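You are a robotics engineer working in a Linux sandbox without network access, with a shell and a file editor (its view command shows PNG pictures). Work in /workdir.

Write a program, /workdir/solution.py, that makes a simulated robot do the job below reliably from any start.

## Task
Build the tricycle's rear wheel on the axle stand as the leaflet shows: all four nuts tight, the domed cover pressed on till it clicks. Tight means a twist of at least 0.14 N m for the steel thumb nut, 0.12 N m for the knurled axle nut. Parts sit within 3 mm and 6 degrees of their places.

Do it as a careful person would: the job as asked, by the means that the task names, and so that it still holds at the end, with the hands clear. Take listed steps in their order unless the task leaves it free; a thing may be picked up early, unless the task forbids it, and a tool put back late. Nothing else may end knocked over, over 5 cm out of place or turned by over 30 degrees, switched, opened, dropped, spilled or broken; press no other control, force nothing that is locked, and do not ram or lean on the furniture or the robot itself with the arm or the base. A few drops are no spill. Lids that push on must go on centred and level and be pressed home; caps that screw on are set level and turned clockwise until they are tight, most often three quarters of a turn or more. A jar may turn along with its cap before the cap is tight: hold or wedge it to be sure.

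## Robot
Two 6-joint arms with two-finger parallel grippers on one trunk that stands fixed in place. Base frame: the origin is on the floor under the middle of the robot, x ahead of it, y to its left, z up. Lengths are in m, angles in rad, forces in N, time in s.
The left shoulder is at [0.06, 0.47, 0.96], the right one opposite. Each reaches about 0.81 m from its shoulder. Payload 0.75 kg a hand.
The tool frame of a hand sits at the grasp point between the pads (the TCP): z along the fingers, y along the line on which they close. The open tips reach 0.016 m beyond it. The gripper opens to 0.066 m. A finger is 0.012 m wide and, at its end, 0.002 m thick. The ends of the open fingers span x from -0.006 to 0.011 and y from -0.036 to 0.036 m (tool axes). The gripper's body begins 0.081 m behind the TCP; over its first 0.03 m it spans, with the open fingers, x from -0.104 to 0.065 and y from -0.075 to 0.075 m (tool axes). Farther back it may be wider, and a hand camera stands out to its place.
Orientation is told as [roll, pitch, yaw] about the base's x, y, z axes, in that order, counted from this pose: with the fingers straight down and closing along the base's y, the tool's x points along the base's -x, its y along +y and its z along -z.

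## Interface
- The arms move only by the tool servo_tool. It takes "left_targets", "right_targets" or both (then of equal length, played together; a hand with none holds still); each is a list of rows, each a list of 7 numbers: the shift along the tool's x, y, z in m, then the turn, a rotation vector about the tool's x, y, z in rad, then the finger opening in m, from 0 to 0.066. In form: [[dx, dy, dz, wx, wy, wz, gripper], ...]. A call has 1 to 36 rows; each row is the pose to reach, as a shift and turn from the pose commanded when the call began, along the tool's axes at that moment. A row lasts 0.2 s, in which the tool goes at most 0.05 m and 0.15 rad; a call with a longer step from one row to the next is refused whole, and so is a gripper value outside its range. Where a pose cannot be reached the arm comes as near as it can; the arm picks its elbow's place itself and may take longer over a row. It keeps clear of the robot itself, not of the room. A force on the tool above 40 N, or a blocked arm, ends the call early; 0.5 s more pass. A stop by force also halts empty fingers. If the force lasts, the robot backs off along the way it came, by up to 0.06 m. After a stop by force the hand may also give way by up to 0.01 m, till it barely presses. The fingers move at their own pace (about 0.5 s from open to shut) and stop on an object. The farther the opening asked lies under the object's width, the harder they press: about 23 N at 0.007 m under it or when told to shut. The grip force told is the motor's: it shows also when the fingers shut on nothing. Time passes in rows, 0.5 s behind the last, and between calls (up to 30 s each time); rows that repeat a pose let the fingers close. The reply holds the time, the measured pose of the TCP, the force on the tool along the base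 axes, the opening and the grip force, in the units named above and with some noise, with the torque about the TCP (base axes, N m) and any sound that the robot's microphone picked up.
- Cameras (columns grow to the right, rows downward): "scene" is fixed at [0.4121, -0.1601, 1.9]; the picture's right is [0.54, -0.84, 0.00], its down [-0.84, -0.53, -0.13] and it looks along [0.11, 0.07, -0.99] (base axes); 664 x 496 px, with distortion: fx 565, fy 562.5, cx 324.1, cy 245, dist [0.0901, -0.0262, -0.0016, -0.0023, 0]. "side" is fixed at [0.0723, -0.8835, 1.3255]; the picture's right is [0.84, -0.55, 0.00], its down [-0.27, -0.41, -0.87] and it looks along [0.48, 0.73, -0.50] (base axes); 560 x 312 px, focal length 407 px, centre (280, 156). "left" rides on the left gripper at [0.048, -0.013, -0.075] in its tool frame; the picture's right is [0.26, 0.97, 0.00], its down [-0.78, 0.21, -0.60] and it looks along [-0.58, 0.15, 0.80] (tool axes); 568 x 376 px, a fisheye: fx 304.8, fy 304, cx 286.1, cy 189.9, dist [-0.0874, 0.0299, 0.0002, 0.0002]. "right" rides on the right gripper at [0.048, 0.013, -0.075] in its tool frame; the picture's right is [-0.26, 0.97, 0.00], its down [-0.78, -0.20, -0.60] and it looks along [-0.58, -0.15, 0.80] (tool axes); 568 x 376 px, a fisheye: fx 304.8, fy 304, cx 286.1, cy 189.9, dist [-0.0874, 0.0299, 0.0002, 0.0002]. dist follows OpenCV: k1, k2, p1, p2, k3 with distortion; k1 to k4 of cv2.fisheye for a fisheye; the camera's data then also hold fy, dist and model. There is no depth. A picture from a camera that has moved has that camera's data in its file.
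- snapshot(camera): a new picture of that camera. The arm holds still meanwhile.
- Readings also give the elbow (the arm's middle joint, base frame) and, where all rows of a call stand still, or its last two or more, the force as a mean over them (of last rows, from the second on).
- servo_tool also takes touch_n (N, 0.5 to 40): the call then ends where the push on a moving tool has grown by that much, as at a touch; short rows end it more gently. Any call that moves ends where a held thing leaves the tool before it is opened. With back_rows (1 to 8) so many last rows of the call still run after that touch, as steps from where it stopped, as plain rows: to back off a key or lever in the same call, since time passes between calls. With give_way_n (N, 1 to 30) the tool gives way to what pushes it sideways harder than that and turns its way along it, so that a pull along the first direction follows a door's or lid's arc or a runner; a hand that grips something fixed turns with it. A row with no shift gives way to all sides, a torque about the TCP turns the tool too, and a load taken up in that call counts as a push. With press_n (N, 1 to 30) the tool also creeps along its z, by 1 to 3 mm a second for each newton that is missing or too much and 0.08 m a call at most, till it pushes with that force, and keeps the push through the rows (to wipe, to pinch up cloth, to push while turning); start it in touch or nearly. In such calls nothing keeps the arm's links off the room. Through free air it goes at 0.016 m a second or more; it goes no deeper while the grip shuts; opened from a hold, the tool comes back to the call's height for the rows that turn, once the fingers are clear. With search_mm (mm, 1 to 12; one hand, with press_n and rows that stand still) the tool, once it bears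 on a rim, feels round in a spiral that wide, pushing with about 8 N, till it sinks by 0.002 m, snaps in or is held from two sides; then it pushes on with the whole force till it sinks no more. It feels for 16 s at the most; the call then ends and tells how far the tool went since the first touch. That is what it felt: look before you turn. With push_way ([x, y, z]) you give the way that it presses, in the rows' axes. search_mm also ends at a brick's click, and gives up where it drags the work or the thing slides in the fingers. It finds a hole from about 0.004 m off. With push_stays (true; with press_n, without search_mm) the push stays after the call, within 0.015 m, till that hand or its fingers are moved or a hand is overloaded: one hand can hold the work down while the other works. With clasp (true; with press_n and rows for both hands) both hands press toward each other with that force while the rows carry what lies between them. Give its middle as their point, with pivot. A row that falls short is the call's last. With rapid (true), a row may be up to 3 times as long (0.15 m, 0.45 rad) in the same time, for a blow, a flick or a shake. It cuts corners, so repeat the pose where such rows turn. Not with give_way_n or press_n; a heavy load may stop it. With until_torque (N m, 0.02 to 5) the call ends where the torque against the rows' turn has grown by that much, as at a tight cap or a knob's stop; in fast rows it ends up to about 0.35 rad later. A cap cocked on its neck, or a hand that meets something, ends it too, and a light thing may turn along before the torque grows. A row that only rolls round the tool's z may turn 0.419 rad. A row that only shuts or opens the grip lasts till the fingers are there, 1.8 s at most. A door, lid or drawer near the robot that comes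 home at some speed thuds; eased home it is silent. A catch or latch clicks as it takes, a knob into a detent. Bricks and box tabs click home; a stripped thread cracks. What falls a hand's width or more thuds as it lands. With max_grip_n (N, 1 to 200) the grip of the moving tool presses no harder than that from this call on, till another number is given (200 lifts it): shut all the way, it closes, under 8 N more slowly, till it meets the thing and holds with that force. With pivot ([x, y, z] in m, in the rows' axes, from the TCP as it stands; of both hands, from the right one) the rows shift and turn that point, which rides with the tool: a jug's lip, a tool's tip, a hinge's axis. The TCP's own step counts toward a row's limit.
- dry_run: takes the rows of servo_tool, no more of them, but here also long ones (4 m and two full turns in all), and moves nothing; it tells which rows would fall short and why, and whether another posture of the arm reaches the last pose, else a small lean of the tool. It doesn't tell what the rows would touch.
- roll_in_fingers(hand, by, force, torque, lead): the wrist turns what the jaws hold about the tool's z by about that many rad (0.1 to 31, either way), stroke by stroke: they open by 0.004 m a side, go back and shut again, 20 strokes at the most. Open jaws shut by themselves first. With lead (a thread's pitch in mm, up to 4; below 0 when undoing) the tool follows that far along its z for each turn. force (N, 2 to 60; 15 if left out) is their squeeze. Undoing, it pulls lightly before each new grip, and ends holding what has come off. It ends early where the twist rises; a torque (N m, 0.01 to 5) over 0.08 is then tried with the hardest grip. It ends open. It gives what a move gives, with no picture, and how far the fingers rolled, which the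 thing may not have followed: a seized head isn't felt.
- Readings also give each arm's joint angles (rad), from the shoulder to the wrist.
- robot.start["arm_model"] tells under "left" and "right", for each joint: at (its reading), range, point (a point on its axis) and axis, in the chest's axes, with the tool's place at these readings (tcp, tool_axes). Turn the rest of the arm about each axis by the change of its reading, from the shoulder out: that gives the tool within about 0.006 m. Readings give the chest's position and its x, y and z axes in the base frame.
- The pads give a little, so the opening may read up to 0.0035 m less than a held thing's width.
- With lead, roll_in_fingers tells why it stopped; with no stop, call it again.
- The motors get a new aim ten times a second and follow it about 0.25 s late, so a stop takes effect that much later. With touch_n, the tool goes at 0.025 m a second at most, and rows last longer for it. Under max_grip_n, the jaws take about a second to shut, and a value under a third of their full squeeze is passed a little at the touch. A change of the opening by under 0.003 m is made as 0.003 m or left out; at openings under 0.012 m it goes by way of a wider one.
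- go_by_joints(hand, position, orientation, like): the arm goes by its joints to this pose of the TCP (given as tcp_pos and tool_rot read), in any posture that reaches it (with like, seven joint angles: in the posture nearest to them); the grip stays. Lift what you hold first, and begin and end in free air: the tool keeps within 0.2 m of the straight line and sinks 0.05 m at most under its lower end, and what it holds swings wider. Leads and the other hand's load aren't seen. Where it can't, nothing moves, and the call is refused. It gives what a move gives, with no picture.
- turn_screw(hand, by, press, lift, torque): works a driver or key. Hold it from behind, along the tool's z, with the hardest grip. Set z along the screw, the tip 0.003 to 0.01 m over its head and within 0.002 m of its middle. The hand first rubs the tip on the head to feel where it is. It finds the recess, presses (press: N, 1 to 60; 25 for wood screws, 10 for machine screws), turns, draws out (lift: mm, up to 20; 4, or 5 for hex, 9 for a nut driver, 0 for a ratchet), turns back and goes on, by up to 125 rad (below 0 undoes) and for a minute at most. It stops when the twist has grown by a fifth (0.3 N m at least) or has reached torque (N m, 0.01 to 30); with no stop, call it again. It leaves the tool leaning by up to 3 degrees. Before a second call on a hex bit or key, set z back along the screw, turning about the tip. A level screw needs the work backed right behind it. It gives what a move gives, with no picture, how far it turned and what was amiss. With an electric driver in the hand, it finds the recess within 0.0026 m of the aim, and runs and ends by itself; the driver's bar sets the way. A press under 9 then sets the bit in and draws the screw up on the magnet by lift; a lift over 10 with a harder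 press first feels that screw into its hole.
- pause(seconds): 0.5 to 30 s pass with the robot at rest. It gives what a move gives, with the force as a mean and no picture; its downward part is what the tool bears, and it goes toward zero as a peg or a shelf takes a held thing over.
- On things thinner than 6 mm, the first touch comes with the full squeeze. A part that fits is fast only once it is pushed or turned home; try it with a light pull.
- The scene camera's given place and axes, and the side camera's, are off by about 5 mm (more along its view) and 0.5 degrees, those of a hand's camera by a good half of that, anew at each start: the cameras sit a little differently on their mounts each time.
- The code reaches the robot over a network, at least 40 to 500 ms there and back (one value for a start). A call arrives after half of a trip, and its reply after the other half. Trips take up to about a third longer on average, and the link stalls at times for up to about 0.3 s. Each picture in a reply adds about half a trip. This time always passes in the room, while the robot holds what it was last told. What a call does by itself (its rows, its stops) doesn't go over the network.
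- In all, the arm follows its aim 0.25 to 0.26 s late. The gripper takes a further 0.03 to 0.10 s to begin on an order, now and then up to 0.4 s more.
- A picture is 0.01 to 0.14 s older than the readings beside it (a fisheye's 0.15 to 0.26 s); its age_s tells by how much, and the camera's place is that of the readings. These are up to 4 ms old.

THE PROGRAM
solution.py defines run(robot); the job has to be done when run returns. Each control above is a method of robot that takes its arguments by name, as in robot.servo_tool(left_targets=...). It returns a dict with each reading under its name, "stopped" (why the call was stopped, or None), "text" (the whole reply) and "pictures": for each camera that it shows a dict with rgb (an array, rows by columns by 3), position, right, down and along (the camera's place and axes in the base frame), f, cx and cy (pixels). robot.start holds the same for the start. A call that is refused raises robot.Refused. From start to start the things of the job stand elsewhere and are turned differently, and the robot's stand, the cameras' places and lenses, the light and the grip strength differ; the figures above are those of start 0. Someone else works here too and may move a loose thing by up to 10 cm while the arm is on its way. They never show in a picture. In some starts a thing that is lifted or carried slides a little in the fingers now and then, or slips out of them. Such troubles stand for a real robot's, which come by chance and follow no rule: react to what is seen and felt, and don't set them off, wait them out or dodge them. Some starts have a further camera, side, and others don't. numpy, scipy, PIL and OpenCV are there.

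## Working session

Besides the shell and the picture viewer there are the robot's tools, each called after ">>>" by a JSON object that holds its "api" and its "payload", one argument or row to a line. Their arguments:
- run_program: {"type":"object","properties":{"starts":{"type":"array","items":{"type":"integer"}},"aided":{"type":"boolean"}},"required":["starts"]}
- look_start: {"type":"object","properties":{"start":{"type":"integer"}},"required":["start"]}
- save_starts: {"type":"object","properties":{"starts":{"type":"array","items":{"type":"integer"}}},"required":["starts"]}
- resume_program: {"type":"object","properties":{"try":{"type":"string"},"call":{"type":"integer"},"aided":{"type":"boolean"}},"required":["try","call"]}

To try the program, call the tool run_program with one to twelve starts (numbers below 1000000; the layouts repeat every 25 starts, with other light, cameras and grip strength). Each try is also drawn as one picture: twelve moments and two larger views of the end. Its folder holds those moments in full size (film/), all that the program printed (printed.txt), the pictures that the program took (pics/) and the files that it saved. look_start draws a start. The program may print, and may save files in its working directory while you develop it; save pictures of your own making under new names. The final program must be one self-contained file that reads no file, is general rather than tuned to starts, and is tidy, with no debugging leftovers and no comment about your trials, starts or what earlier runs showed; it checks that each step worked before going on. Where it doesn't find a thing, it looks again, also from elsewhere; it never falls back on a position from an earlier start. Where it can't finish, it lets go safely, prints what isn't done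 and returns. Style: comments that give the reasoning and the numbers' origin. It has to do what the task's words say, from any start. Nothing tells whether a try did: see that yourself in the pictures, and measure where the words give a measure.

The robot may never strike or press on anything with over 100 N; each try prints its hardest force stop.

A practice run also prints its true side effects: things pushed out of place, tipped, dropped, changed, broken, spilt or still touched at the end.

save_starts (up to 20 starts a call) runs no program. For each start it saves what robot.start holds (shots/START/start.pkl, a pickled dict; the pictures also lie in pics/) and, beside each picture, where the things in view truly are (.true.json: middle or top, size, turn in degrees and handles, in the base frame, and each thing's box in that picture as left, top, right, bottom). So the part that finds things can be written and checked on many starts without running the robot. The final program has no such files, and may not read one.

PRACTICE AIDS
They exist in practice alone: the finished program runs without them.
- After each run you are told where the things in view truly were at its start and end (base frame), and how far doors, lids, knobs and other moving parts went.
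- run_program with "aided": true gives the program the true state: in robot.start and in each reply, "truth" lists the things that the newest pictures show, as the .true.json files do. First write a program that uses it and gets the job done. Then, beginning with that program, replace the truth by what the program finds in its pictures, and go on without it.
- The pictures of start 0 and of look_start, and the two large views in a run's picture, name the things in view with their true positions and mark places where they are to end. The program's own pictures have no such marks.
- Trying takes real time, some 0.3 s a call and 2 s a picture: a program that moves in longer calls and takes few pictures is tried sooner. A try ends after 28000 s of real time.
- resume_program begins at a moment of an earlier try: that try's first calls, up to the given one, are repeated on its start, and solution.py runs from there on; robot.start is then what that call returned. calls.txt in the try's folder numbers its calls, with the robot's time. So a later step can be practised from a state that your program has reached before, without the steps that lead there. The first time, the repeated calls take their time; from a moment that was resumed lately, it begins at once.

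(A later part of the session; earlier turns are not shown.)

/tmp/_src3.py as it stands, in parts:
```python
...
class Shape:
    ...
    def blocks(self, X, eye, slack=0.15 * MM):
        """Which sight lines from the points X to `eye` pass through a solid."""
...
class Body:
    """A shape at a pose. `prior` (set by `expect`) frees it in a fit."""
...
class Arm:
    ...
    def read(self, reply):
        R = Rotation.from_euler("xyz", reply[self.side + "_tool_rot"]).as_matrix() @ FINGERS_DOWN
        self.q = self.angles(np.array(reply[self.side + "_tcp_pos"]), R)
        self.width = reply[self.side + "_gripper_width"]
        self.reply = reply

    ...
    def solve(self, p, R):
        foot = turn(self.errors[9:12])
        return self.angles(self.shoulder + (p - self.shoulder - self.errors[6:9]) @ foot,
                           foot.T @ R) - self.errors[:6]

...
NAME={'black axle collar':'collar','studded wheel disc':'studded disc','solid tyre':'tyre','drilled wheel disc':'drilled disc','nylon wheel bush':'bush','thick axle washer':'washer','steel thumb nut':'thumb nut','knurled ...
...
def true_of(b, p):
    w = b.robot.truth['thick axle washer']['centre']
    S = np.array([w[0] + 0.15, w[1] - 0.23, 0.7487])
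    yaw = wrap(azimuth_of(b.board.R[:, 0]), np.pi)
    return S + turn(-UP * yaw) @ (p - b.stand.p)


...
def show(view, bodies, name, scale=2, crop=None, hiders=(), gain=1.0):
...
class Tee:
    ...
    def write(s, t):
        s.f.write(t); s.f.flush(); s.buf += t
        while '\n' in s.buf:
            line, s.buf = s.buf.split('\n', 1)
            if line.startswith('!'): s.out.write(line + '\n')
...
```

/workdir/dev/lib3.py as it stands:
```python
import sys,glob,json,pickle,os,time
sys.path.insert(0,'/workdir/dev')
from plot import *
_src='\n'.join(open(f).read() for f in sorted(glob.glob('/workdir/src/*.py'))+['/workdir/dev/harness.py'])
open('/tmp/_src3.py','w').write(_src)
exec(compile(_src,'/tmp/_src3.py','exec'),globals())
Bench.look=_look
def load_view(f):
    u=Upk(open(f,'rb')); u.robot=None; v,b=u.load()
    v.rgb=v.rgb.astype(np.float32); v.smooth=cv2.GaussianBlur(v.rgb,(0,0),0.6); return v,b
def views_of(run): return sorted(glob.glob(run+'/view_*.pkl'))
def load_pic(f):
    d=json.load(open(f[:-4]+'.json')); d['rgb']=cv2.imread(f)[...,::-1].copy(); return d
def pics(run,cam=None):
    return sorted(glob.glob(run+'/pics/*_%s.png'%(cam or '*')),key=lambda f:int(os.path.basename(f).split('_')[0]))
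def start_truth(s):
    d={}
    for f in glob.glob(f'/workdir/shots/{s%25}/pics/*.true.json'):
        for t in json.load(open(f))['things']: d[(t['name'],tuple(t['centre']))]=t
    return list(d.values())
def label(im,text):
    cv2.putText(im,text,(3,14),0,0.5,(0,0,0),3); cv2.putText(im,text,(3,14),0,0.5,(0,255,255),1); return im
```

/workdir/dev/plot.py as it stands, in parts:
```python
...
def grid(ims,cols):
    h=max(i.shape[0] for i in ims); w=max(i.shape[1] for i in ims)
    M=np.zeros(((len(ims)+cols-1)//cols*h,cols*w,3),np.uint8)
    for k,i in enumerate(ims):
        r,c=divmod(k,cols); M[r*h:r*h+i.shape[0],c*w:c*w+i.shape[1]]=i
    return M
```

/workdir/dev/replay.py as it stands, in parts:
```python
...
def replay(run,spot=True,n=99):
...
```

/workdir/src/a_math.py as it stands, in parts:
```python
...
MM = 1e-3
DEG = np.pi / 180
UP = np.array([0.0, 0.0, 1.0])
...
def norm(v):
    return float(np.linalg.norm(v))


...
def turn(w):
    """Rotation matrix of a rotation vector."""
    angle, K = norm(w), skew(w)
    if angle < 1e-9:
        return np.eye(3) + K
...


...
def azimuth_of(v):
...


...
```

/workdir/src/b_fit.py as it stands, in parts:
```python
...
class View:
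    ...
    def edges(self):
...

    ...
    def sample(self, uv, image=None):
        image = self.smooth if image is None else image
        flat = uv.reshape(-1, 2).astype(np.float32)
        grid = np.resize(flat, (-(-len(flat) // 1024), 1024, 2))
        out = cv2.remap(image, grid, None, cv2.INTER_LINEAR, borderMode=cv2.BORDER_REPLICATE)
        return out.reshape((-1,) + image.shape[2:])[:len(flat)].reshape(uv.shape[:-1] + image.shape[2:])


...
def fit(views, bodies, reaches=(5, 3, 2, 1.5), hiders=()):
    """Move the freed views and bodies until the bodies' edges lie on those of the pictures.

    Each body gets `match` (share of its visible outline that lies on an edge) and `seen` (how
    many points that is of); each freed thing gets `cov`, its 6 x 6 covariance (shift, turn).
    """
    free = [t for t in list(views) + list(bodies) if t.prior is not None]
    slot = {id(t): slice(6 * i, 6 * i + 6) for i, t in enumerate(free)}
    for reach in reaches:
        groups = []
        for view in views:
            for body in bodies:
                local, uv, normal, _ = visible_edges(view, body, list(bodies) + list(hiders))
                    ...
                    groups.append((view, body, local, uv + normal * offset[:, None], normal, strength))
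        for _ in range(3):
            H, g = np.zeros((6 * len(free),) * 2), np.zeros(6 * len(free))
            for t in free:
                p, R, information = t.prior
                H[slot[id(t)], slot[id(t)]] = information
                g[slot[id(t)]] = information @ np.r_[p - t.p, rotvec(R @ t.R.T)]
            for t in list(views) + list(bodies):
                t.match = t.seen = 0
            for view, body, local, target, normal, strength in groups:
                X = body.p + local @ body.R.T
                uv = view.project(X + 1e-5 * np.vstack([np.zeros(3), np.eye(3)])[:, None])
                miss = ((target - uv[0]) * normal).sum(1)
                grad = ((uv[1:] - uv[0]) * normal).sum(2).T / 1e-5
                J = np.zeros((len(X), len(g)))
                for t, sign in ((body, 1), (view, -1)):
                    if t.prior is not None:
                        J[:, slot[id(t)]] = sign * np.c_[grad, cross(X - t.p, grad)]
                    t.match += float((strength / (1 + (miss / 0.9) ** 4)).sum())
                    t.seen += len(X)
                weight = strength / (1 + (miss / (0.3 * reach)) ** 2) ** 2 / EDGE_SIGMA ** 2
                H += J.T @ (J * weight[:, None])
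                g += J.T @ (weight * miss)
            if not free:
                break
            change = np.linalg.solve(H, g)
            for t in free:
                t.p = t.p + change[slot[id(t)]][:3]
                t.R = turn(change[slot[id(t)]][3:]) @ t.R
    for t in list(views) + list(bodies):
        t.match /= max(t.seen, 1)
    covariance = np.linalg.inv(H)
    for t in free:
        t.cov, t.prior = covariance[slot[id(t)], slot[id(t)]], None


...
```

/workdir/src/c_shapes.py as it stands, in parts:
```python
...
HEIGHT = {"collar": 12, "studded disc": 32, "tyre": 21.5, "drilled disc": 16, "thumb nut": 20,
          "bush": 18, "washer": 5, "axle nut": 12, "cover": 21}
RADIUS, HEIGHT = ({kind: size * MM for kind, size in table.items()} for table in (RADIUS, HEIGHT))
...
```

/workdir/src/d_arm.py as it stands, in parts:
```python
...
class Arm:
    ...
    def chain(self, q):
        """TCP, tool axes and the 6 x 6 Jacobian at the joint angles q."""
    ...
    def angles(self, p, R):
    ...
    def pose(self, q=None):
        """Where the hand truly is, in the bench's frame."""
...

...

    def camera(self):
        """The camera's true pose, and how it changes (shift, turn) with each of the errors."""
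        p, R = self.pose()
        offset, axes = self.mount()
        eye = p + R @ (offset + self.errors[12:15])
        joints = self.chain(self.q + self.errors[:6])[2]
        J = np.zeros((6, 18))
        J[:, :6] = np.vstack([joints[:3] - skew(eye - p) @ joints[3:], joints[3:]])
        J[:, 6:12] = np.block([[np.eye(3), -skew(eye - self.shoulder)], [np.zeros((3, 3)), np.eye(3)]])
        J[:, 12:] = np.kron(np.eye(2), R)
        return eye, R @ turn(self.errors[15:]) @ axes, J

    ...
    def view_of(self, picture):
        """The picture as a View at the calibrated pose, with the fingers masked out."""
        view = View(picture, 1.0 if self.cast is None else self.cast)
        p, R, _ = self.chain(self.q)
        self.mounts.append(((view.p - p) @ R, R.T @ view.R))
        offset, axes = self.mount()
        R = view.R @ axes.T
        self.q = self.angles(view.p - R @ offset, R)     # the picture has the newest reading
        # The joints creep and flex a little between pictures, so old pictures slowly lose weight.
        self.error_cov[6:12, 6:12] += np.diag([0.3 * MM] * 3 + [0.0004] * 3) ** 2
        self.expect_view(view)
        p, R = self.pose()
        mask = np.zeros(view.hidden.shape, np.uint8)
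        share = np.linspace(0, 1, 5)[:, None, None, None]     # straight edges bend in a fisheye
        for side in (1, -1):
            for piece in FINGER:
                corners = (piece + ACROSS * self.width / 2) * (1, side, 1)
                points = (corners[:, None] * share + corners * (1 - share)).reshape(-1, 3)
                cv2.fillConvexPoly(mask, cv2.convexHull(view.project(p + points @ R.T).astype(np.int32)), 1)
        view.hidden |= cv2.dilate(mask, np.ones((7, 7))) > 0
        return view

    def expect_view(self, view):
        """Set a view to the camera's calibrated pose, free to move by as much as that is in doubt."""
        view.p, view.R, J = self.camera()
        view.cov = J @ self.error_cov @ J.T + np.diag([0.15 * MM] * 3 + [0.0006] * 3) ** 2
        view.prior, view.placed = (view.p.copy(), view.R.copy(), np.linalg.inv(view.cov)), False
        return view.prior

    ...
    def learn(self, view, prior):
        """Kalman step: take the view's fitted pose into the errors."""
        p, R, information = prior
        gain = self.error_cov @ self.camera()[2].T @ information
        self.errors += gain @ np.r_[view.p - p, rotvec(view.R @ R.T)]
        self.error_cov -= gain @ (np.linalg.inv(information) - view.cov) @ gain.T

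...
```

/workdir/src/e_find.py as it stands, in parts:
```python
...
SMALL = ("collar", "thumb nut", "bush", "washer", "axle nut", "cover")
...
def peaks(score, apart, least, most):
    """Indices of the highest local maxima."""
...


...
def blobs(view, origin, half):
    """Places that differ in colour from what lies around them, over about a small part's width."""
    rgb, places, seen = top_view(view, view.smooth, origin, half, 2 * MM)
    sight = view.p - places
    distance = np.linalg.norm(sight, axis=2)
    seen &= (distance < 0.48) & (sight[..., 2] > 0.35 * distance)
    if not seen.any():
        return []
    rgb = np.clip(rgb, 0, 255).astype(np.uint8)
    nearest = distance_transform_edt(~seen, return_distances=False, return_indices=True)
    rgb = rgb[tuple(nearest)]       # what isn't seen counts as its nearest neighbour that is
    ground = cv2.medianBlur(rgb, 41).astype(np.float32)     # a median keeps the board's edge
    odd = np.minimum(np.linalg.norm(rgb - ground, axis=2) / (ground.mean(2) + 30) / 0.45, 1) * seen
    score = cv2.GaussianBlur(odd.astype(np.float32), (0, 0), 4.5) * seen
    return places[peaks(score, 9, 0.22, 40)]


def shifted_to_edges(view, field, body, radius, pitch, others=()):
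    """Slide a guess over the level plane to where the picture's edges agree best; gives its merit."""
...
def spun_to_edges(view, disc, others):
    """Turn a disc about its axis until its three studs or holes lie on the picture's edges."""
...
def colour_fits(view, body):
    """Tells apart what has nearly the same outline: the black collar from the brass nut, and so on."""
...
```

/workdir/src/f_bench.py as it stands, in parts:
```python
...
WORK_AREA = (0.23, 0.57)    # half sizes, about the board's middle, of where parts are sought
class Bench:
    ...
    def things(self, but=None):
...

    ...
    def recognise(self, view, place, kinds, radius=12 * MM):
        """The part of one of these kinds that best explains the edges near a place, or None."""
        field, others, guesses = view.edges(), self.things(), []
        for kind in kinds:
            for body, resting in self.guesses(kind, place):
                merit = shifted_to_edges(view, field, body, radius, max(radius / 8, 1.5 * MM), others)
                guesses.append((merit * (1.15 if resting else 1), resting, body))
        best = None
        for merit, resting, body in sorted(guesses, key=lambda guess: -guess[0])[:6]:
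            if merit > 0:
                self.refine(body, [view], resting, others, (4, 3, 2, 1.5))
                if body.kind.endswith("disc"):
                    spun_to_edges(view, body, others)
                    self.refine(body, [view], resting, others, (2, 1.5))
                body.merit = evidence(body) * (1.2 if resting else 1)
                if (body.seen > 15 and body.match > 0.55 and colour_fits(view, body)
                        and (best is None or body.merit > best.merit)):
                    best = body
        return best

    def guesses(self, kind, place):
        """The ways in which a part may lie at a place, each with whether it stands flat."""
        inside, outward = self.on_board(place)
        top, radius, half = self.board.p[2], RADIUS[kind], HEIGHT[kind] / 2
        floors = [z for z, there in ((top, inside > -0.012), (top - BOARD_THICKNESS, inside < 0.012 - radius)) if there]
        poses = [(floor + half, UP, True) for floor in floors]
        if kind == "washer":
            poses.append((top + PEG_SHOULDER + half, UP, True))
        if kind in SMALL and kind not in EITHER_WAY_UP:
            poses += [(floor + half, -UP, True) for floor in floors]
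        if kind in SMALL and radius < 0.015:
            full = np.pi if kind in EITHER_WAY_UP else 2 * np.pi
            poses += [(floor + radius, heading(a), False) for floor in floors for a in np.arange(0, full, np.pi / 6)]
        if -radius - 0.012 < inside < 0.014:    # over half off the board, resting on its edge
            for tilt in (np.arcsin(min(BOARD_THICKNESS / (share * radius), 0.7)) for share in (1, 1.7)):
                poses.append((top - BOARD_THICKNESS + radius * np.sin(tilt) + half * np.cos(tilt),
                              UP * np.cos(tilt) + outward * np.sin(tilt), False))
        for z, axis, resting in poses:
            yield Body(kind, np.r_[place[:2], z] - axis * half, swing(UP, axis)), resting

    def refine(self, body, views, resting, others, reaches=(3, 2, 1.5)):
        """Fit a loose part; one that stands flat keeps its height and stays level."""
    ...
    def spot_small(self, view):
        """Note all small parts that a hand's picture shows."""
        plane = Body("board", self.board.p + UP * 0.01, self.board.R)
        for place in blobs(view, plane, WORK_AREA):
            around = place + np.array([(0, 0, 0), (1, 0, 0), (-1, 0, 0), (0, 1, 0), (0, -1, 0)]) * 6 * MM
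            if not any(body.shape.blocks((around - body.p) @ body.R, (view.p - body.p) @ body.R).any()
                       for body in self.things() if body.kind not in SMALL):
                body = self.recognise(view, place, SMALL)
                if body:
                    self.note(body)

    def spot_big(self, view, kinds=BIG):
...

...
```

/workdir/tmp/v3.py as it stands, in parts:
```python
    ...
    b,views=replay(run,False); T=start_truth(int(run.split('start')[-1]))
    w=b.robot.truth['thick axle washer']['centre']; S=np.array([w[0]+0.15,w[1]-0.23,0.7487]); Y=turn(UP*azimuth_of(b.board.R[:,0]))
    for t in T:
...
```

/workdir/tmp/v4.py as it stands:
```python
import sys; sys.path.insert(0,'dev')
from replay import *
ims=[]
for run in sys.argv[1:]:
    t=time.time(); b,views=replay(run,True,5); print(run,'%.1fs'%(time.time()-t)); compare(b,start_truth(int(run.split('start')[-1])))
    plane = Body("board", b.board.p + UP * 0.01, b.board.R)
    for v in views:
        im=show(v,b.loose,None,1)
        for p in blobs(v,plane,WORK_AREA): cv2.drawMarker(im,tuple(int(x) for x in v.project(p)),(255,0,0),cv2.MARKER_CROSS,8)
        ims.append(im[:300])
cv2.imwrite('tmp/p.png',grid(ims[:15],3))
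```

View /workdir/tmp/p.png

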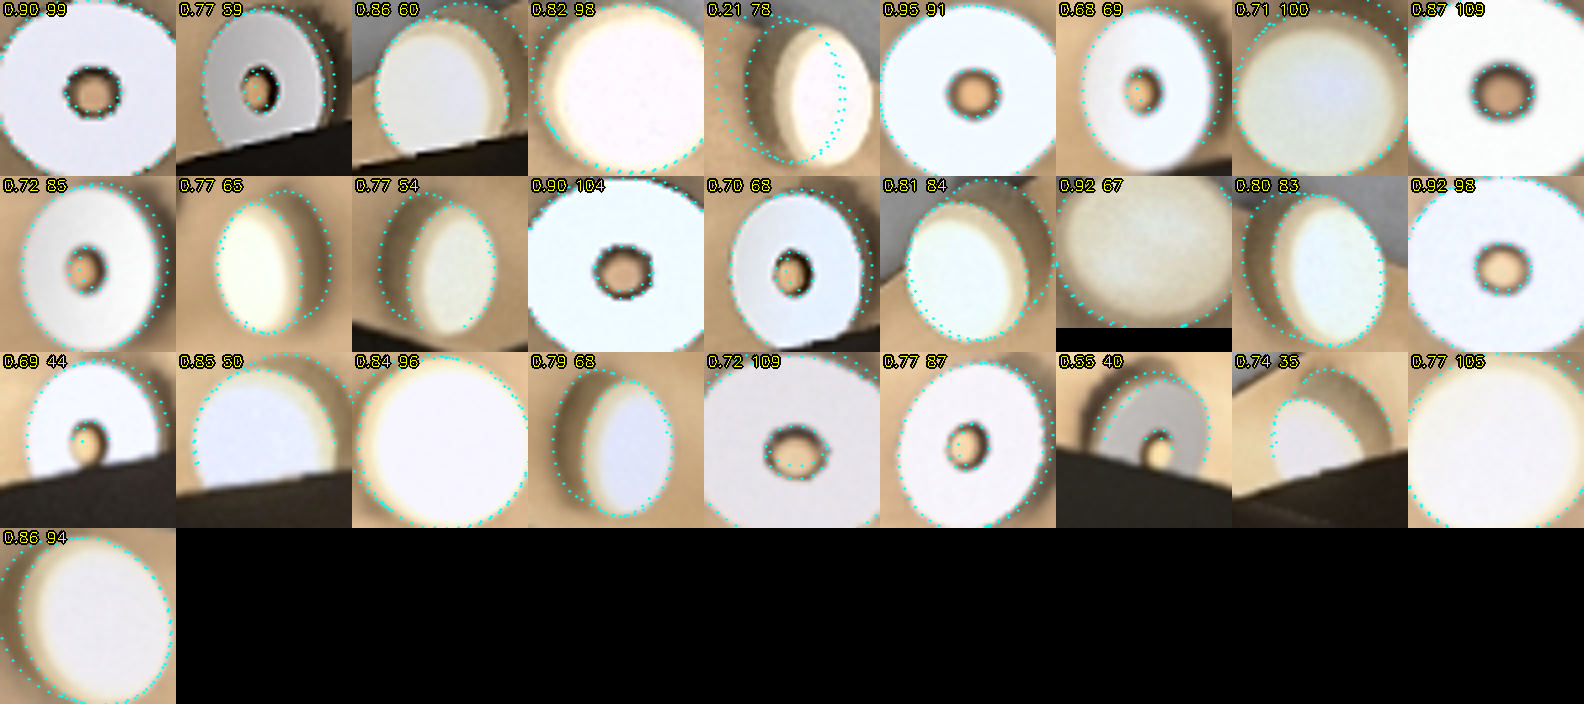

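```bash
cd /workdir; python3 - <<'E'
p='src/b_fit.py'; s=open(p).read()
s=s.replace("grid = np.resize(flat, (-(-len(flat) // 1024), 1024, 2))","grid = np.resize(flat, (len(flat) // 1024 + 1, 1024, 2))")
open(p,'w').write(s)
p='src/f_bench.py'; s=open(p).read()
s=s.replace("        field, others, guesses = view.edges(), self.things(), []\n","""        field, guesses = view.edges(), []
        others = [body for body in self.things()
                  if body not in self.loose or norm((body.middle - place)[:2]) > radius + 8 * MM]
""")
open(p,'w').write(s)
E
python3 tmp/v4.py runs/007_start{1,10,13,0,2,22}
```

```text
runs/007_start1 21.7s
   axle nut err [ 4.   5.6 -0.7] tilt 83/90 m 0.74
   count 16 ['tyre', 'washer', 'collar', 'bush', 'thumb nut', 'axle nut', 'cover', 'thumb nut', 'thumb nut', 'thumb nut', 'thumb nut', 'drilled disc', 'studded disc', 'thumb nut', 'thumb nut', 'thumb nut']
runs/007_start10 21.5s
   bush err [ 2.   4.8 10.1] tilt 87/90 m 0.81
   count 13 ['washer', 'collar', 'axle nut', 'thumb nut', 'tyre', 'bush', 'cover', 'thumb nut', 'studded disc', 'drilled disc', 'thumb nut', 'thumb nut', 'thumb nut']
runs/007_start13 24.4s
   MISSING thumb nut [0.355, -0.357, 0.75] 180
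   axle nut err [4.4 8.  0.5] tilt 88/29 m 0.76
runs/007_start0 30.1s
   studded disc err [-1.1  3.2 -0.4] tilt 0/0 m 0.87
   drilled disc err [-0.8 -2.4  2.6] tilt 7/8 m 0.70
   thumb nut err [-0.7  5.4 -0.3] tilt 0/0 m 0.76
   thumb nut err [-0.7  6.3 -0.3] tilt 0/0 m 0.80
   thumb nut err [-0.3 -2.5 -0.3] tilt 0/0 m 0.78
   count 15 ['washer', 'bush', 'collar', 'tyre', 'thumb nut', 'axle nut', 'thumb nut', 'cover', 'thumb nut', 'studded disc', 'thumb nut', 'thumb nut', 'thumb nut', 'drilled disc', 'thumb nut']
runs/007_start2 24.5s
   MISSING collar [0.453, 0.256, 0.755] 0
   count 16 ['washer', 'axle nut', 'tyre', 'cover', 'bush', 'thumb nut', 'thumb nut', 'thumb nut', 'thumb nut', 'studded disc', 'thumb nut', 'thumb nut', 'drilled disc', 'thumb nut', 'thumb nut', 'collar']
runs/007_start22 25.6s
   count 15 ['washer', 'axle nut', 'collar', 'tyre', 'thumb nut', 'bush', 'thumb nut', 'thumb nut', 'studded disc', 'thumb nut', 'cover', 'thumb nut', 'thumb nut', 'drilled disc', 'thumb nut']
```

View /workdir/tmp/p.png

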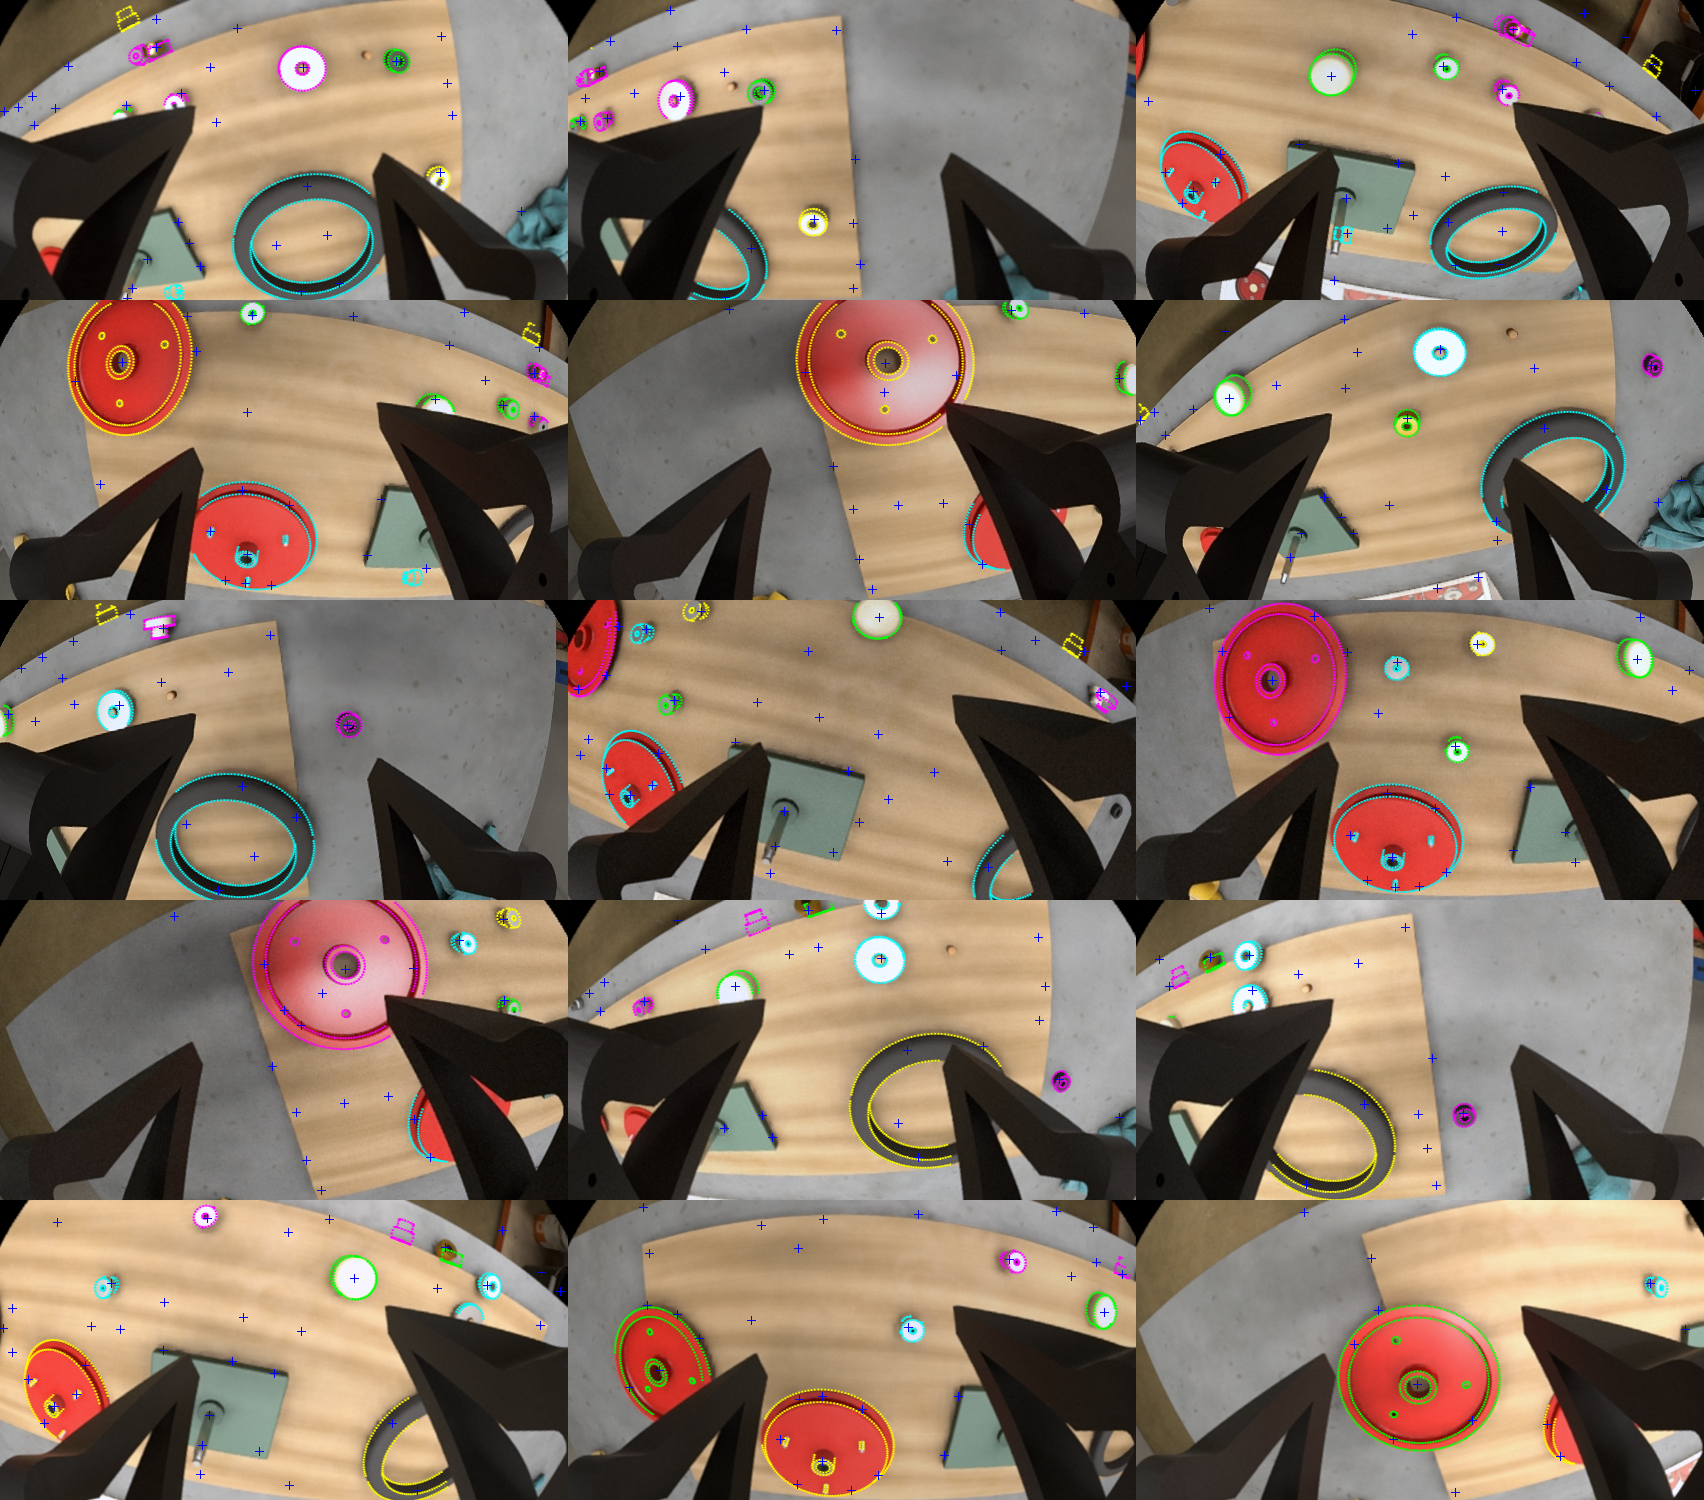

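```bash
cd /workdir; python3 - <<'E'
p='src/d_arm.py'; s=open(p).read()
s=s.replace('''    def camera(self):
        """The camera's true pose, and how it changes (shift, turn) with each of the errors."""
        p, R = self.pose()''','''    def camera(self, q):
        """The camera's true pose, and how it changes (shift, turn) with each of the errors."""
        p, R = self.pose(q)''')
s=s.replace("joints = self.chain(self.q + self.errors[:6])[2]","joints = self.chain(q + self.errors[:6])[2]")
s=s.replace("self.q = self.angles(view.p - R @ offset, R)     # the picture","view.q = self.q = self.angles(view.p - R @ offset, R)     # the picture")
s=s.replace("view.p, view.R, J = self.camera()","view.p, view.R, J = self.camera(view.q)")
s=s.replace("self.camera()[2].T","self.camera(view.q)[2].T")
open(p,'w').write(s)
p='src/e_find.py'; s=open(p).read()
s=s.replace("    return places[peaks(score, 9, 0.22, 40)]","    best = peaks(score, 9, 0.22, 40)\n    return list(zip(score[best], places[best]))")
open(p,'w').write(s)
E
cat > tmp/v5.py <<'E'
import sys; sys.path.insert(0,'dev')
from replay import *
rows=[]
for run in sys.argv[1:]:
    b,views=replay(run,False,5); T=start_truth(int(run.split('start')[-1]))
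    for i,v in enumerate(views): b.place(b.left if i<2 else b.right,v,False); b.spot_big(v)
    plane = Body("board", b.board.p + UP * 0.01, b.board.R)
    for i,view in enumerate(views):
        for sc,place in blobs(view,plane,WORK_AREA):
            around = place + np.array([(0, 0, 0), (1, 0, 0), (-1, 0, 0), (0, 1, 0), (0, -1, 0)]) * 6 * MM
            if any(body.shape.blocks((around - body.p) @ body.R, (view.p - body.p) @ body.R).any() for body in b.things() if body.kind not in SMALL): continue
            t=min(T,key=lambda t:norm((true_of(b,place)-t['centre'])[:2])); real=NAME[t['name']] if norm((true_of(b,place)-t['centre'])[:2])<0.017 else None
            x=b.recognise(view,place,SMALL) if sc>0.3 else None
            rows.append((run[-7:],i,real,t.get('tilt') if real else 0,sc,x and x.kind,x and x.match,x and x.seen,x and x.tilt/DEG,x and norm(true_of(b,x.middle)-t['centre'])*1e3))
pickle.dump(rows,open('tmp/rows.pkl','wb'))
print('real',np.sort([r[4] for r in rows if r[2]])[:25]*100); print('false',np.percentile([r[4] for r in rows if not r[2]],[10,30,50,60,70,80,90,100])*100,sum(not r[2] for r in rows))
good=[r for r in rows if r[2] and r[2]==r[5] and r[9]<3]
print('good',len(good),'match',np.percentile([r[6] for r in good],[0,10,50])*100,'evid',np.percentile([(r[6]-.4)*r[7] for r in good],[0,10,50]))
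for r in rows:
    if r not in good and (r[2] or r[5]): print(' '.join('%.2f'%x if isinstance(x,(float,np.floating)) else str(x) for x in r))
E
python3 tmp/v5.py runs/007_start{1,10,13,0,2,22}
```

```text
real [28.2 32.2 33.2 44.8 45.7 47.1 48.9 49.6 49.8 53.2 53.4 53.5 54.9 56.3 58.5 59.1 59.4 60.6 61.6 61.9 62.2 62.7 63.1 63.3 63.7]
false [24.5 29.9 38.7 43.7 52.9 70.4 82.  99.4] 450
good 87 match [57.3 73.1 80.4] evid [ 7.3 15.5 20.1]
_start1 0 axle nut 90 0.67 None None None None None
_start1 0 None 0 0.60 collar 0.85 38 103.49 44.88
_start1 0 thumb nut 0 0.45 None None None None None
_start1 0 None 0 0.38 collar 0.65 45 103.10 102.97
_start1 0 None 0 0.32 collar 0.66 41 103.28 122.52
_start1 0 thumb nut 0 0.28 None None None None None
_start1 1 washer 0 0.87 cover 0.79 66 179.94 6.04
_start1 1 None 0 0.75 thumb nut 0.57 44 96.12 235.69
_start1 1 None 0 0.72 axle nut 0.74 43 97.07 7.01
_start1 1 thumb nut 0 0.65 None None None None None
_start1 1 collar 0 0.59 thumb nut 0.61 42 0.02 5.61
_start1 1 None 0 0.56 collar 0.64 44 103.98 53.57
_start1 1 None 0 0.36 collar 0.92 29 104.28 99.21
_start1 2 None 0 0.83 thumb nut 0.56 50 86.35 117.25
_start1 2 None 0 0.82 bush 0.57 71 94.59 106.40
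_start1 2 axle nut 90 0.68 None None None None None
_start1 2 None 0 0.67 collar 0.70 48 94.83 58.41
_start1 2 None 0 0.36 bush 0.75 40 94.90 52.00
_start1 2 tyre 0 0.32 None None None None None
_start1 3 axle nut 90 0.74 thumb nut 0.60 49 179.99 13.09
_start1 3 drilled disc 0 0.73 None None None None None
_start1 3 None 0 0.59 thumb nut 0.62 44 103.75 46.68
_start1 3 thumb nut 0 0.54 None None None None None
_start1 3 cover 0 0.47 cover 0.90 34 179.98 4.13
_start1 3 None 0 0.35 bush 0.56 74 95.80 79.76
_start1 4 drilled disc 0 0.77 None None None None None
_start1 4 None 0 0.75 cover 0.65 42 179.98 8.95
_start1 4 None 0 0.69 bush 0.61 45 100.50 167.71
_start1 4 None 0 0.34 collar 0.89 27 104.05 147.88
start10 0 None 0 0.89 collar 0.64 52 96.49 73.24
start10 0 None 0 0.82 bush 0.65 53 89.80 207.16
start10 0 None 0 0.39 bush 0.65 46 93.66 34.48
start10 0 None 0 0.34 thumb nut 0.70 32 96.44 83.29
start10 1 washer 0 0.88 cover 0.78 65 179.99 6.22
start10 1 None 0 0.78 cover 0.63 38 179.99 10.92
start10 1 bush 90 0.75 bush 0.80 81 87.09 11.39
start10 1 None 0 0.73 bush 0.63 50 99.60 214.22
start10 1 None 0 0.50 collar 0.81 41 103.58 41.11
start10 1 None 0 0.43 collar 0.67 41 103.28 98.42
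start10 1 None 0 0.42 collar 0.66 44 103.34 130.43
start10 1 None 0 0.41 collar 0.65 49 103.39 100.33
start10 2 None 0 0.83 collar 0.69 47 106.09 63.58
start10 2 None 0 0.82 collar 0.77 39 106.56 50.07
start10 2 None 0 0.78 bush 0.72 55 83.69 214.67
start10 2 bush 90 0.78 None None None None None
start10 2 None 0 0.39 collar 0.88 31 107.06 112.64
start10 3 drilled disc 0 0.72 None None None None None
start10 3 None 0 0.38 collar 0.84 36 104.34 57.78
start10 3 None 0 0.34 collar 0.66 45 104.55 62.86
start10 4 drilled disc 0 0.78 None None None None None
start10 4 None 0 0.39 collar 0.83 31 105.12 154.52
start13 0 bush 0 0.61 bush 0.96 46 5.39 3.48
start13 0 None 0 0.60 collar 0.65 49 100.46 105.62
start13 0 axle nut 29 0.55 axle nut 0.77 45 92.32 9.30
start13 1 axle nut 29 0.79 None None None None None
start13 1 washer 0 0.73 cover 0.76 45 179.97 6.05
start13 1 None 0 0.34 collar 0.66 42 104.84 70.19
start13 2 None 0 0.90 collar 0.74 39 106.85 115.42
start13 2 axle nut 29 0.79 None None None None None
start13 3 None 0 0.42 collar 0.65 45 104.45 104.27
start13 3 None 0 0.39 thumb nut 0.75 32 76.71 94.57
start13 3 None 0 0.34 bush 0.59 74 95.38 90.48
start13 3 None 0 0.32 bush 0.57 71 95.44 32.30
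start13 4 drilled disc 0 0.73 None None None None None
start13 4 None 0 0.38 collar 0.86 31 105.07 195.95
_start0 0 axle nut 0 0.69 None None None None None
_start0 0 None 0 0.31 bush 0.56 41 93.37 35.41
_start0 1 None 0 0.78 thumb nut 0.60 44 97.96 225.35
_start0 1 None 0 0.58 thumb nut 0.59 38 99.71 238.62
_start0 1 None 0 0.46 collar 0.65 49 102.52 100.21
_start0 1 None 0 0.45 collar 0.66 47 102.48 94.91
_start0 1 None 0 0.43 bush 0.55 90 94.58 76.59
_start0 2 cover 0 0.93 cover 0.76 97 0.02 6.12
_start0 2 None 0 0.88 collar 0.79 33 94.54 128.49
_start0 2 None 0 0.85 collar 0.74 41 94.28 113.08
_start0 2 thumb nut 0 0.75 thumb nut 0.77 47 0.00 16.46
_start0 2 thumb nut 0 0.65 thumb nut 0.67 39 0.01 9.03
_start0 2 thumb nut 0 0.63 thumb nut 0.71 39 0.00 7.95
_start0 2 axle nut 0 0.62 axle nut 0.88 43 0.01 5.51
_start0 2 None 0 0.48 collar 0.61 38 100.35 111.44
_start0 2 None 0 0.44 collar 0.81 42 94.79 80.81
_start0 2 None 0 0.36 bush 0.70 42 94.89 84.33
_start0 3 None 0 0.97 thumb nut 0.58 44 93.97 137.43
_start0 3 None 0 0.55 collar 0.65 47 103.85 68.08
_start0 3 None 0 0.38 collar 0.61 60 94.66 98.91
_start0 3 None 0 0.37 bush 0.60 71 94.75 110.03
_start0 3 None 0 0.36 bush 0.59 75 94.67 134.36
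_start0 3 axle nut 0 0.33 axle nut 0.78 25 88.30 8.36
_start0 4 None 0 0.99 bush 0.61 56 94.20 137.53
_start0 4 None 0 0.98 axle nut 0.60 38 82.62 239.60
_start0 4 drilled disc 8 0.71 None None None None None
_start0 4 None 0 0.42 collar 0.90 29 102.61 149.29
_start0 4 None 0 0.34 bush 0.58 73 93.54 115.07
_start0 4 None 0 0.31 collar 0.63 50 102.38 170.47
_start2 0 None 0 0.62 collar 0.64 58 98.24 46.00
_start2 0 cover 0 0.46 cover 0.74 47 179.96 4.35
_start2 0 None 0 0.44 bush 0.58 74 98.35 68.89
_start2 0 None 0 0.44 bush 0.58 74 98.38 68.89
_start2 0 None 0 0.32 collar 0.72 31 98.38 162.45
_start2 1 washer 0 0.89 cover 0.81 82 179.95 6.15
_start2 1 axle nut 44 0.80 None None None None None
_start2 1 None 0 0.75 collar 0.57 38 94.65 236.35
_start2 1 collar 0 0.68 None None None None None
_start2 1 thumb nut 0 0.53 None None None None None
_start2 1 None 0 0.44 collar 0.57 58 87.62 85.96
_start2 2 None 0 0.86 collar 0.68 46 98.24 103.80
_start2 2 None 0 0.82 collar 0.77 39 98.43 69.87
_start2 2 None 0 0.80 thumb nut 0.62 49 98.19 85.84
_start2 2 None 0 0.64 collar 0.65 55 98.65 44.65
_start2 2 cover 0 0.53 cover 0.65 73 179.96 3.23
_start2 2 None 0 0.32 bush 0.70 42 92.04 57.47
_start2 3 None 0 0.99 thumb nut 0.61 43 92.64 127.60
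_start2 3 thumb nut 0 0.49 None None None None None
_start2 3 None 0 0.45 collar 0.73 40 103.63 73.06
_start2 3 None 0 0.42 collar 0.92 29 103.87 88.60
_start2 3 None 0 0.35 bush 0.58 71 94.96 119.05
_start2 3 None 0 0.35 collar 0.62 60 94.97 129.39
_start2 3 None 0 0.34 bush 0.58 69 94.83 130.49
_start2 4 None 0 0.98 thumb nut 0.64 43 101.61 126.30
_start2 4 None 0 0.96 bush 0.56 55 102.12 168.20
_start2 4 drilled disc 7 0.69 None None None None None
_start2 4 None 0 0.37 collar 0.88 30 103.63 147.46
start22 0 None 0 0.38 bush 0.67 45 103.17 62.05
start22 1 None 0 0.92 thumb nut 0.60 52 103.76 129.30
start22 1 None 0 0.81 collar 0.73 36 96.54 218.29
start22 1 None 0 0.77 bush 0.61 55 101.98 227.26
start22 1 thumb nut 0 0.70 None None None None None
start22 2 None 0 0.87 collar 0.69 48 95.43 86.61
start22 2 None 0 0.79 collar 0.71 50 95.36 103.26
start22 2 axle nut 0 0.59 None None None None None
start22 3 None 0 0.97 thumb nut 0.60 45 91.02 139.84
start22 3 None 0 0.35 collar 0.93 30 104.48 54.68
start22 3 None 0 0.32 bush 0.57 72 95.89 83.42
start22 3 None 0 0.31 bush 0.57 73 95.86 117.65
start22 4 drilled disc 0 0.74 None None None None None
```

```bash
cd /workdir; python3 - <<'E'
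p='src/e_find.py'; s=open(p).read()
old=s[s.index("    score = cv2.GaussianBlur(odd"):s.index("    return list(zip(score[best], places[best]))\n\n\ndef shifted")]
new='''    score = np.zeros(seen.shape, np.float32)
    for width in (4, 7):    # a blob falls off in all directions, a stripe or an edge only in one
        smooth = cv2.GaussianBlur(odd.astype(np.float32), (0, 0), width)
        xx, yy, xy = (cv2.Sobel(smooth, cv2.CV_32F, *order, scale=width ** 2 / 4) for order in ((2, 0), (0, 2), (1, 1)))
        score = np.maximum(score, (-(xx + yy) / 2 - np.hypot((xx - yy) / 2, xy)) * seen)
    best = peaks(score, 11, 0.06, 30)
'''
s=s.replace(old,new)
open(p,'w').write(s)
p='src/b_fit.py'; s=open(p).read()
s=s.replace('''    Each body gets `match` (share of its visible outline that lies on an edge) and `seen` (how
    many points that is of); each freed thing gets `cov`, its 6 x 6 covariance (shift, turn).''','''    Each gets `match` (share of the visible outline that lies on an edge), `all_round` (the same
    for the edges of the worst direction) and `seen` (how many points that is of). Each freed thing
    gets `cov`, its 6 x 6 covariance (shift, turn).''')
s=s.replace('''                t.match = t.seen = 0
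''','''                t.tally = np.zeros((2, 2, 2))
''')
s=s.replace('''                    t.match += float((strength / (1 + (miss / 0.9) ** 4)).sum())
                    t.seen += len(X)
''','''                    t.tally += [normal.T * (strength / (1 + (miss / 0.9) ** 4)) @ normal, normal.T @ normal]
''')
s=s.replace('''        t.match /= max(t.seen, 1)
''','''        found, drawn = t.tally
        t.seen = round(np.trace(drawn))
        t.match = np.trace(found) / max(t.seen, 1)
        t.all_round = np.linalg.eigvals(np.linalg.solve(drawn + np.eye(2), found)).real.min()
''')
open(p,'w').write(s)
p='src/f_bench.py'; s=open(p).read()
old=s[s.index("        for kind in kinds:\n            for body, resting in self.guesses"):s.index("    def guesses(")]
new='''        for kind in kinds:
            for body, resting in self.guesses(kind, place):
                odds = 1 if body.tilt < 0.01 else 0.85 if body.tilt < 3 else 0.75    # most parts stand upright
                merit = shifted_to_edges(view, field, body, radius, max(radius / 8, 1.5 * MM), others)
                guesses.append((merit * odds, odds, resting, body))
        best = None
        for merit, odds, resting, body in sorted(guesses, key=lambda guess: -guess[0])[:8]:
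            if merit > 0:
                self.refine(body, [view], resting, others, (4, 3, 2, 1.5))
                if body.kind.endswith("disc"):
                    spun_to_edges(view, body, others)
                    self.refine(body, [view], resting, others, (2, 1.5))
                body.merit = (body.all_round - 0.35) * body.seen * odds
                if (body.seen > 15 and body.all_round > 0.45 and colour_fits(view, body)
                        and (best is None or body.merit > best.merit)):
                    best = body
        return best

'''
s=s.replace(old,new)
s=s.replace("for place in blobs(","for _, place in blobs(")
open(p,'w').write(s)
E
sed -i 's/ if sc>0.3 else None//; s/x and x.match,/x and x.all_round,/; s/r\[6\]-.4/r[6]-.35/; s/if r not in good and (r\[2\] or r\[5\])/if r not in good and r[2] not in BIG and (r[2] or r[5])/' tmp/v5.py; time python3 tmp/v5.py runs/007_start{1,10,13,0,2,22}
```

```text
real [ 8.4  9.3  9.5 11.3 11.4 12.1 12.3 12.6 13.1 13.8 14.  14.5 14.7 14.7 14.7 14.8 15.  15.1 15.1 15.1 15.1 15.5 15.5 15.6 16. ]
false [ 6.8  8.4  9.7 10.6 11.6 13.  15.  24.5] 363
good 101 match [54.  62.7 72.4] evid [ 4.8 13.7 19.3]
_start1 0 axle nut 90 0.15 None None None None None
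_start1 0 thumb nut 0 0.15 None None None None None
_start1 0 thumb nut 0 0.12 None None None None None
_start1 1 collar 0 0.21 thumb nut 0.52 42 0.02 5.60
_start1 1 thumb nut 0 0.19 None None None None None
_start1 1 None 0 0.14 axle nut 0.61 44 96.91 17.65
_start1 2 None 0 0.17 thumb nut 0.47 26 90.37 75.57
_start1 3 thumb nut 0 0.19 None None None None None
_start1 3 axle nut 90 0.15 thumb nut 0.57 49 180.00 12.98
_start1 4 None 0 0.19 cover 0.47 42 179.98 8.95
start10 2 None 0 0.16 bush 0.48 55 83.90 215.13
start10 2 bush 90 0.11 bush 0.50 62 90.59 14.11
start13 0 bush 0 0.21 bush 0.90 46 5.39 3.48
start13 0 axle nut 29 0.14 None None None None None
start13 1 None 0 0.10 thumb nut 0.54 28 83.02 185.08
start13 2 None 0 0.15 washer 0.47 43 0.01 173.10
_start0 0 axle nut 0 0.24 thumb nut 0.47 49 0.01 5.07
_start0 2 thumb nut 0 0.23 thumb nut 0.57 39 0.01 9.24
_start0 2 cover 0 0.23 cover 0.68 97 0.02 6.12
_start0 2 thumb nut 0 0.23 thumb nut 0.58 39 0.00 7.91
_start0 2 thumb nut 0 0.21 thumb nut 0.69 47 0.00 16.46
_start0 2 axle nut 0 0.20 axle nut 0.79 43 0.01 5.51
_start0 2 None 0 0.13 collar 0.51 33 94.43 128.61
_start0 3 None 0 0.13 cover 0.56 74 179.96 5.29
_start0 3 axle nut 0 0.11 axle nut 0.53 25 88.38 8.35
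_start0 3 None 0 0.11 cover 0.55 74 179.96 5.27
_start2 0 None 0 0.10 collar 0.75 29 0.01 1.61
_start2 0 None 0 0.07 cover 0.64 47 179.96 4.36
_start2 1 thumb nut 0 0.24 None None None None None
_start2 1 None 0 0.17 cover 0.47 70 179.97 8.29
_start2 1 collar 0 0.17 None None None None None
_start2 1 axle nut 44 0.15 None None None None None
_start2 3 None 0 0.19 cover 0.61 60 179.97 7.16
_start2 3 axle nut 44 0.17 axle nut 0.47 42 91.35 14.71
start22 0 None 0 0.17 cover 0.45 45 179.99 10.06
start22 1 thumb nut 0 0.22 None None None None None
start22 2 axle nut 0 0.15 thumb nut 0.54 50 0.02 5.18
real	1m56.389s
user	1m57.449s
sys	0m0.690s
```

```bash
cd /workdir; cat > tmp/v6.py <<'E'
import sys; sys.path.insert(0,'dev')
from replay import *
run=sys.argv[1]
b,views=replay(run,False,5); T=start_truth(int(run.split('start')[-1]))
w=b.robot.truth['thick axle washer']['centre']; S=np.array([w[0]+0.15,w[1]-0.23,0.7487]); Y=turn(UP*azimuth_of(b.board.R[:,0]))
tb=[Body(NAME[t['name']],b.stand.p+Y@(np.array(t['centre'])-S)-UP*HEIGHT[NAME[t['name']]]/2) for t in T if NAME[t['name']] in HEIGHT]
print(b.right.errors[:6]/DEG,b.right.errors[6:9]*1e3,b.right.errors[12:15]*1e3,b.right.errors[15:]/DEG,[v.match for v in views])
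cv2.imwrite('tmp/p.png',grid([show(views[i],[b.board,b.stand]+tb,None,2,(0,0,568,300)) for i in (2,3)],1))
E
python3 tmp/v6.py runs/007_start0; cat runs/007_start0/pics/012_right.json
```

```text
[ 0.2 -0.9 -0.6  0.7  1.6  1.7] [-1.6 -1.1  0.9] [ 2.4  0.1 -5.2] [-0.  -0.3  0.1] [np.float64(0.7168553036416536), np.float64(0.8561592484158632), np.float64(0.7376752764458425), np.float64(0.6611648773990054), np.float64(0.8697840731453255)]
{"position": [0.4211, -0.0982, 0.9949], "right": [-0.2556, 0.9667, 0.0155], "down": [0.7524, 0.1888, 0.631], "along": [0.6071, 0.1729, -0.7756], "f": 304.8, "cx": 286.1, "cy": 189.9, "fy": 304.0, "dist": [-0.0874, 0.0299, 0.0002, 0.0002], "model": "fisheye", "age_s": 0.194}
```

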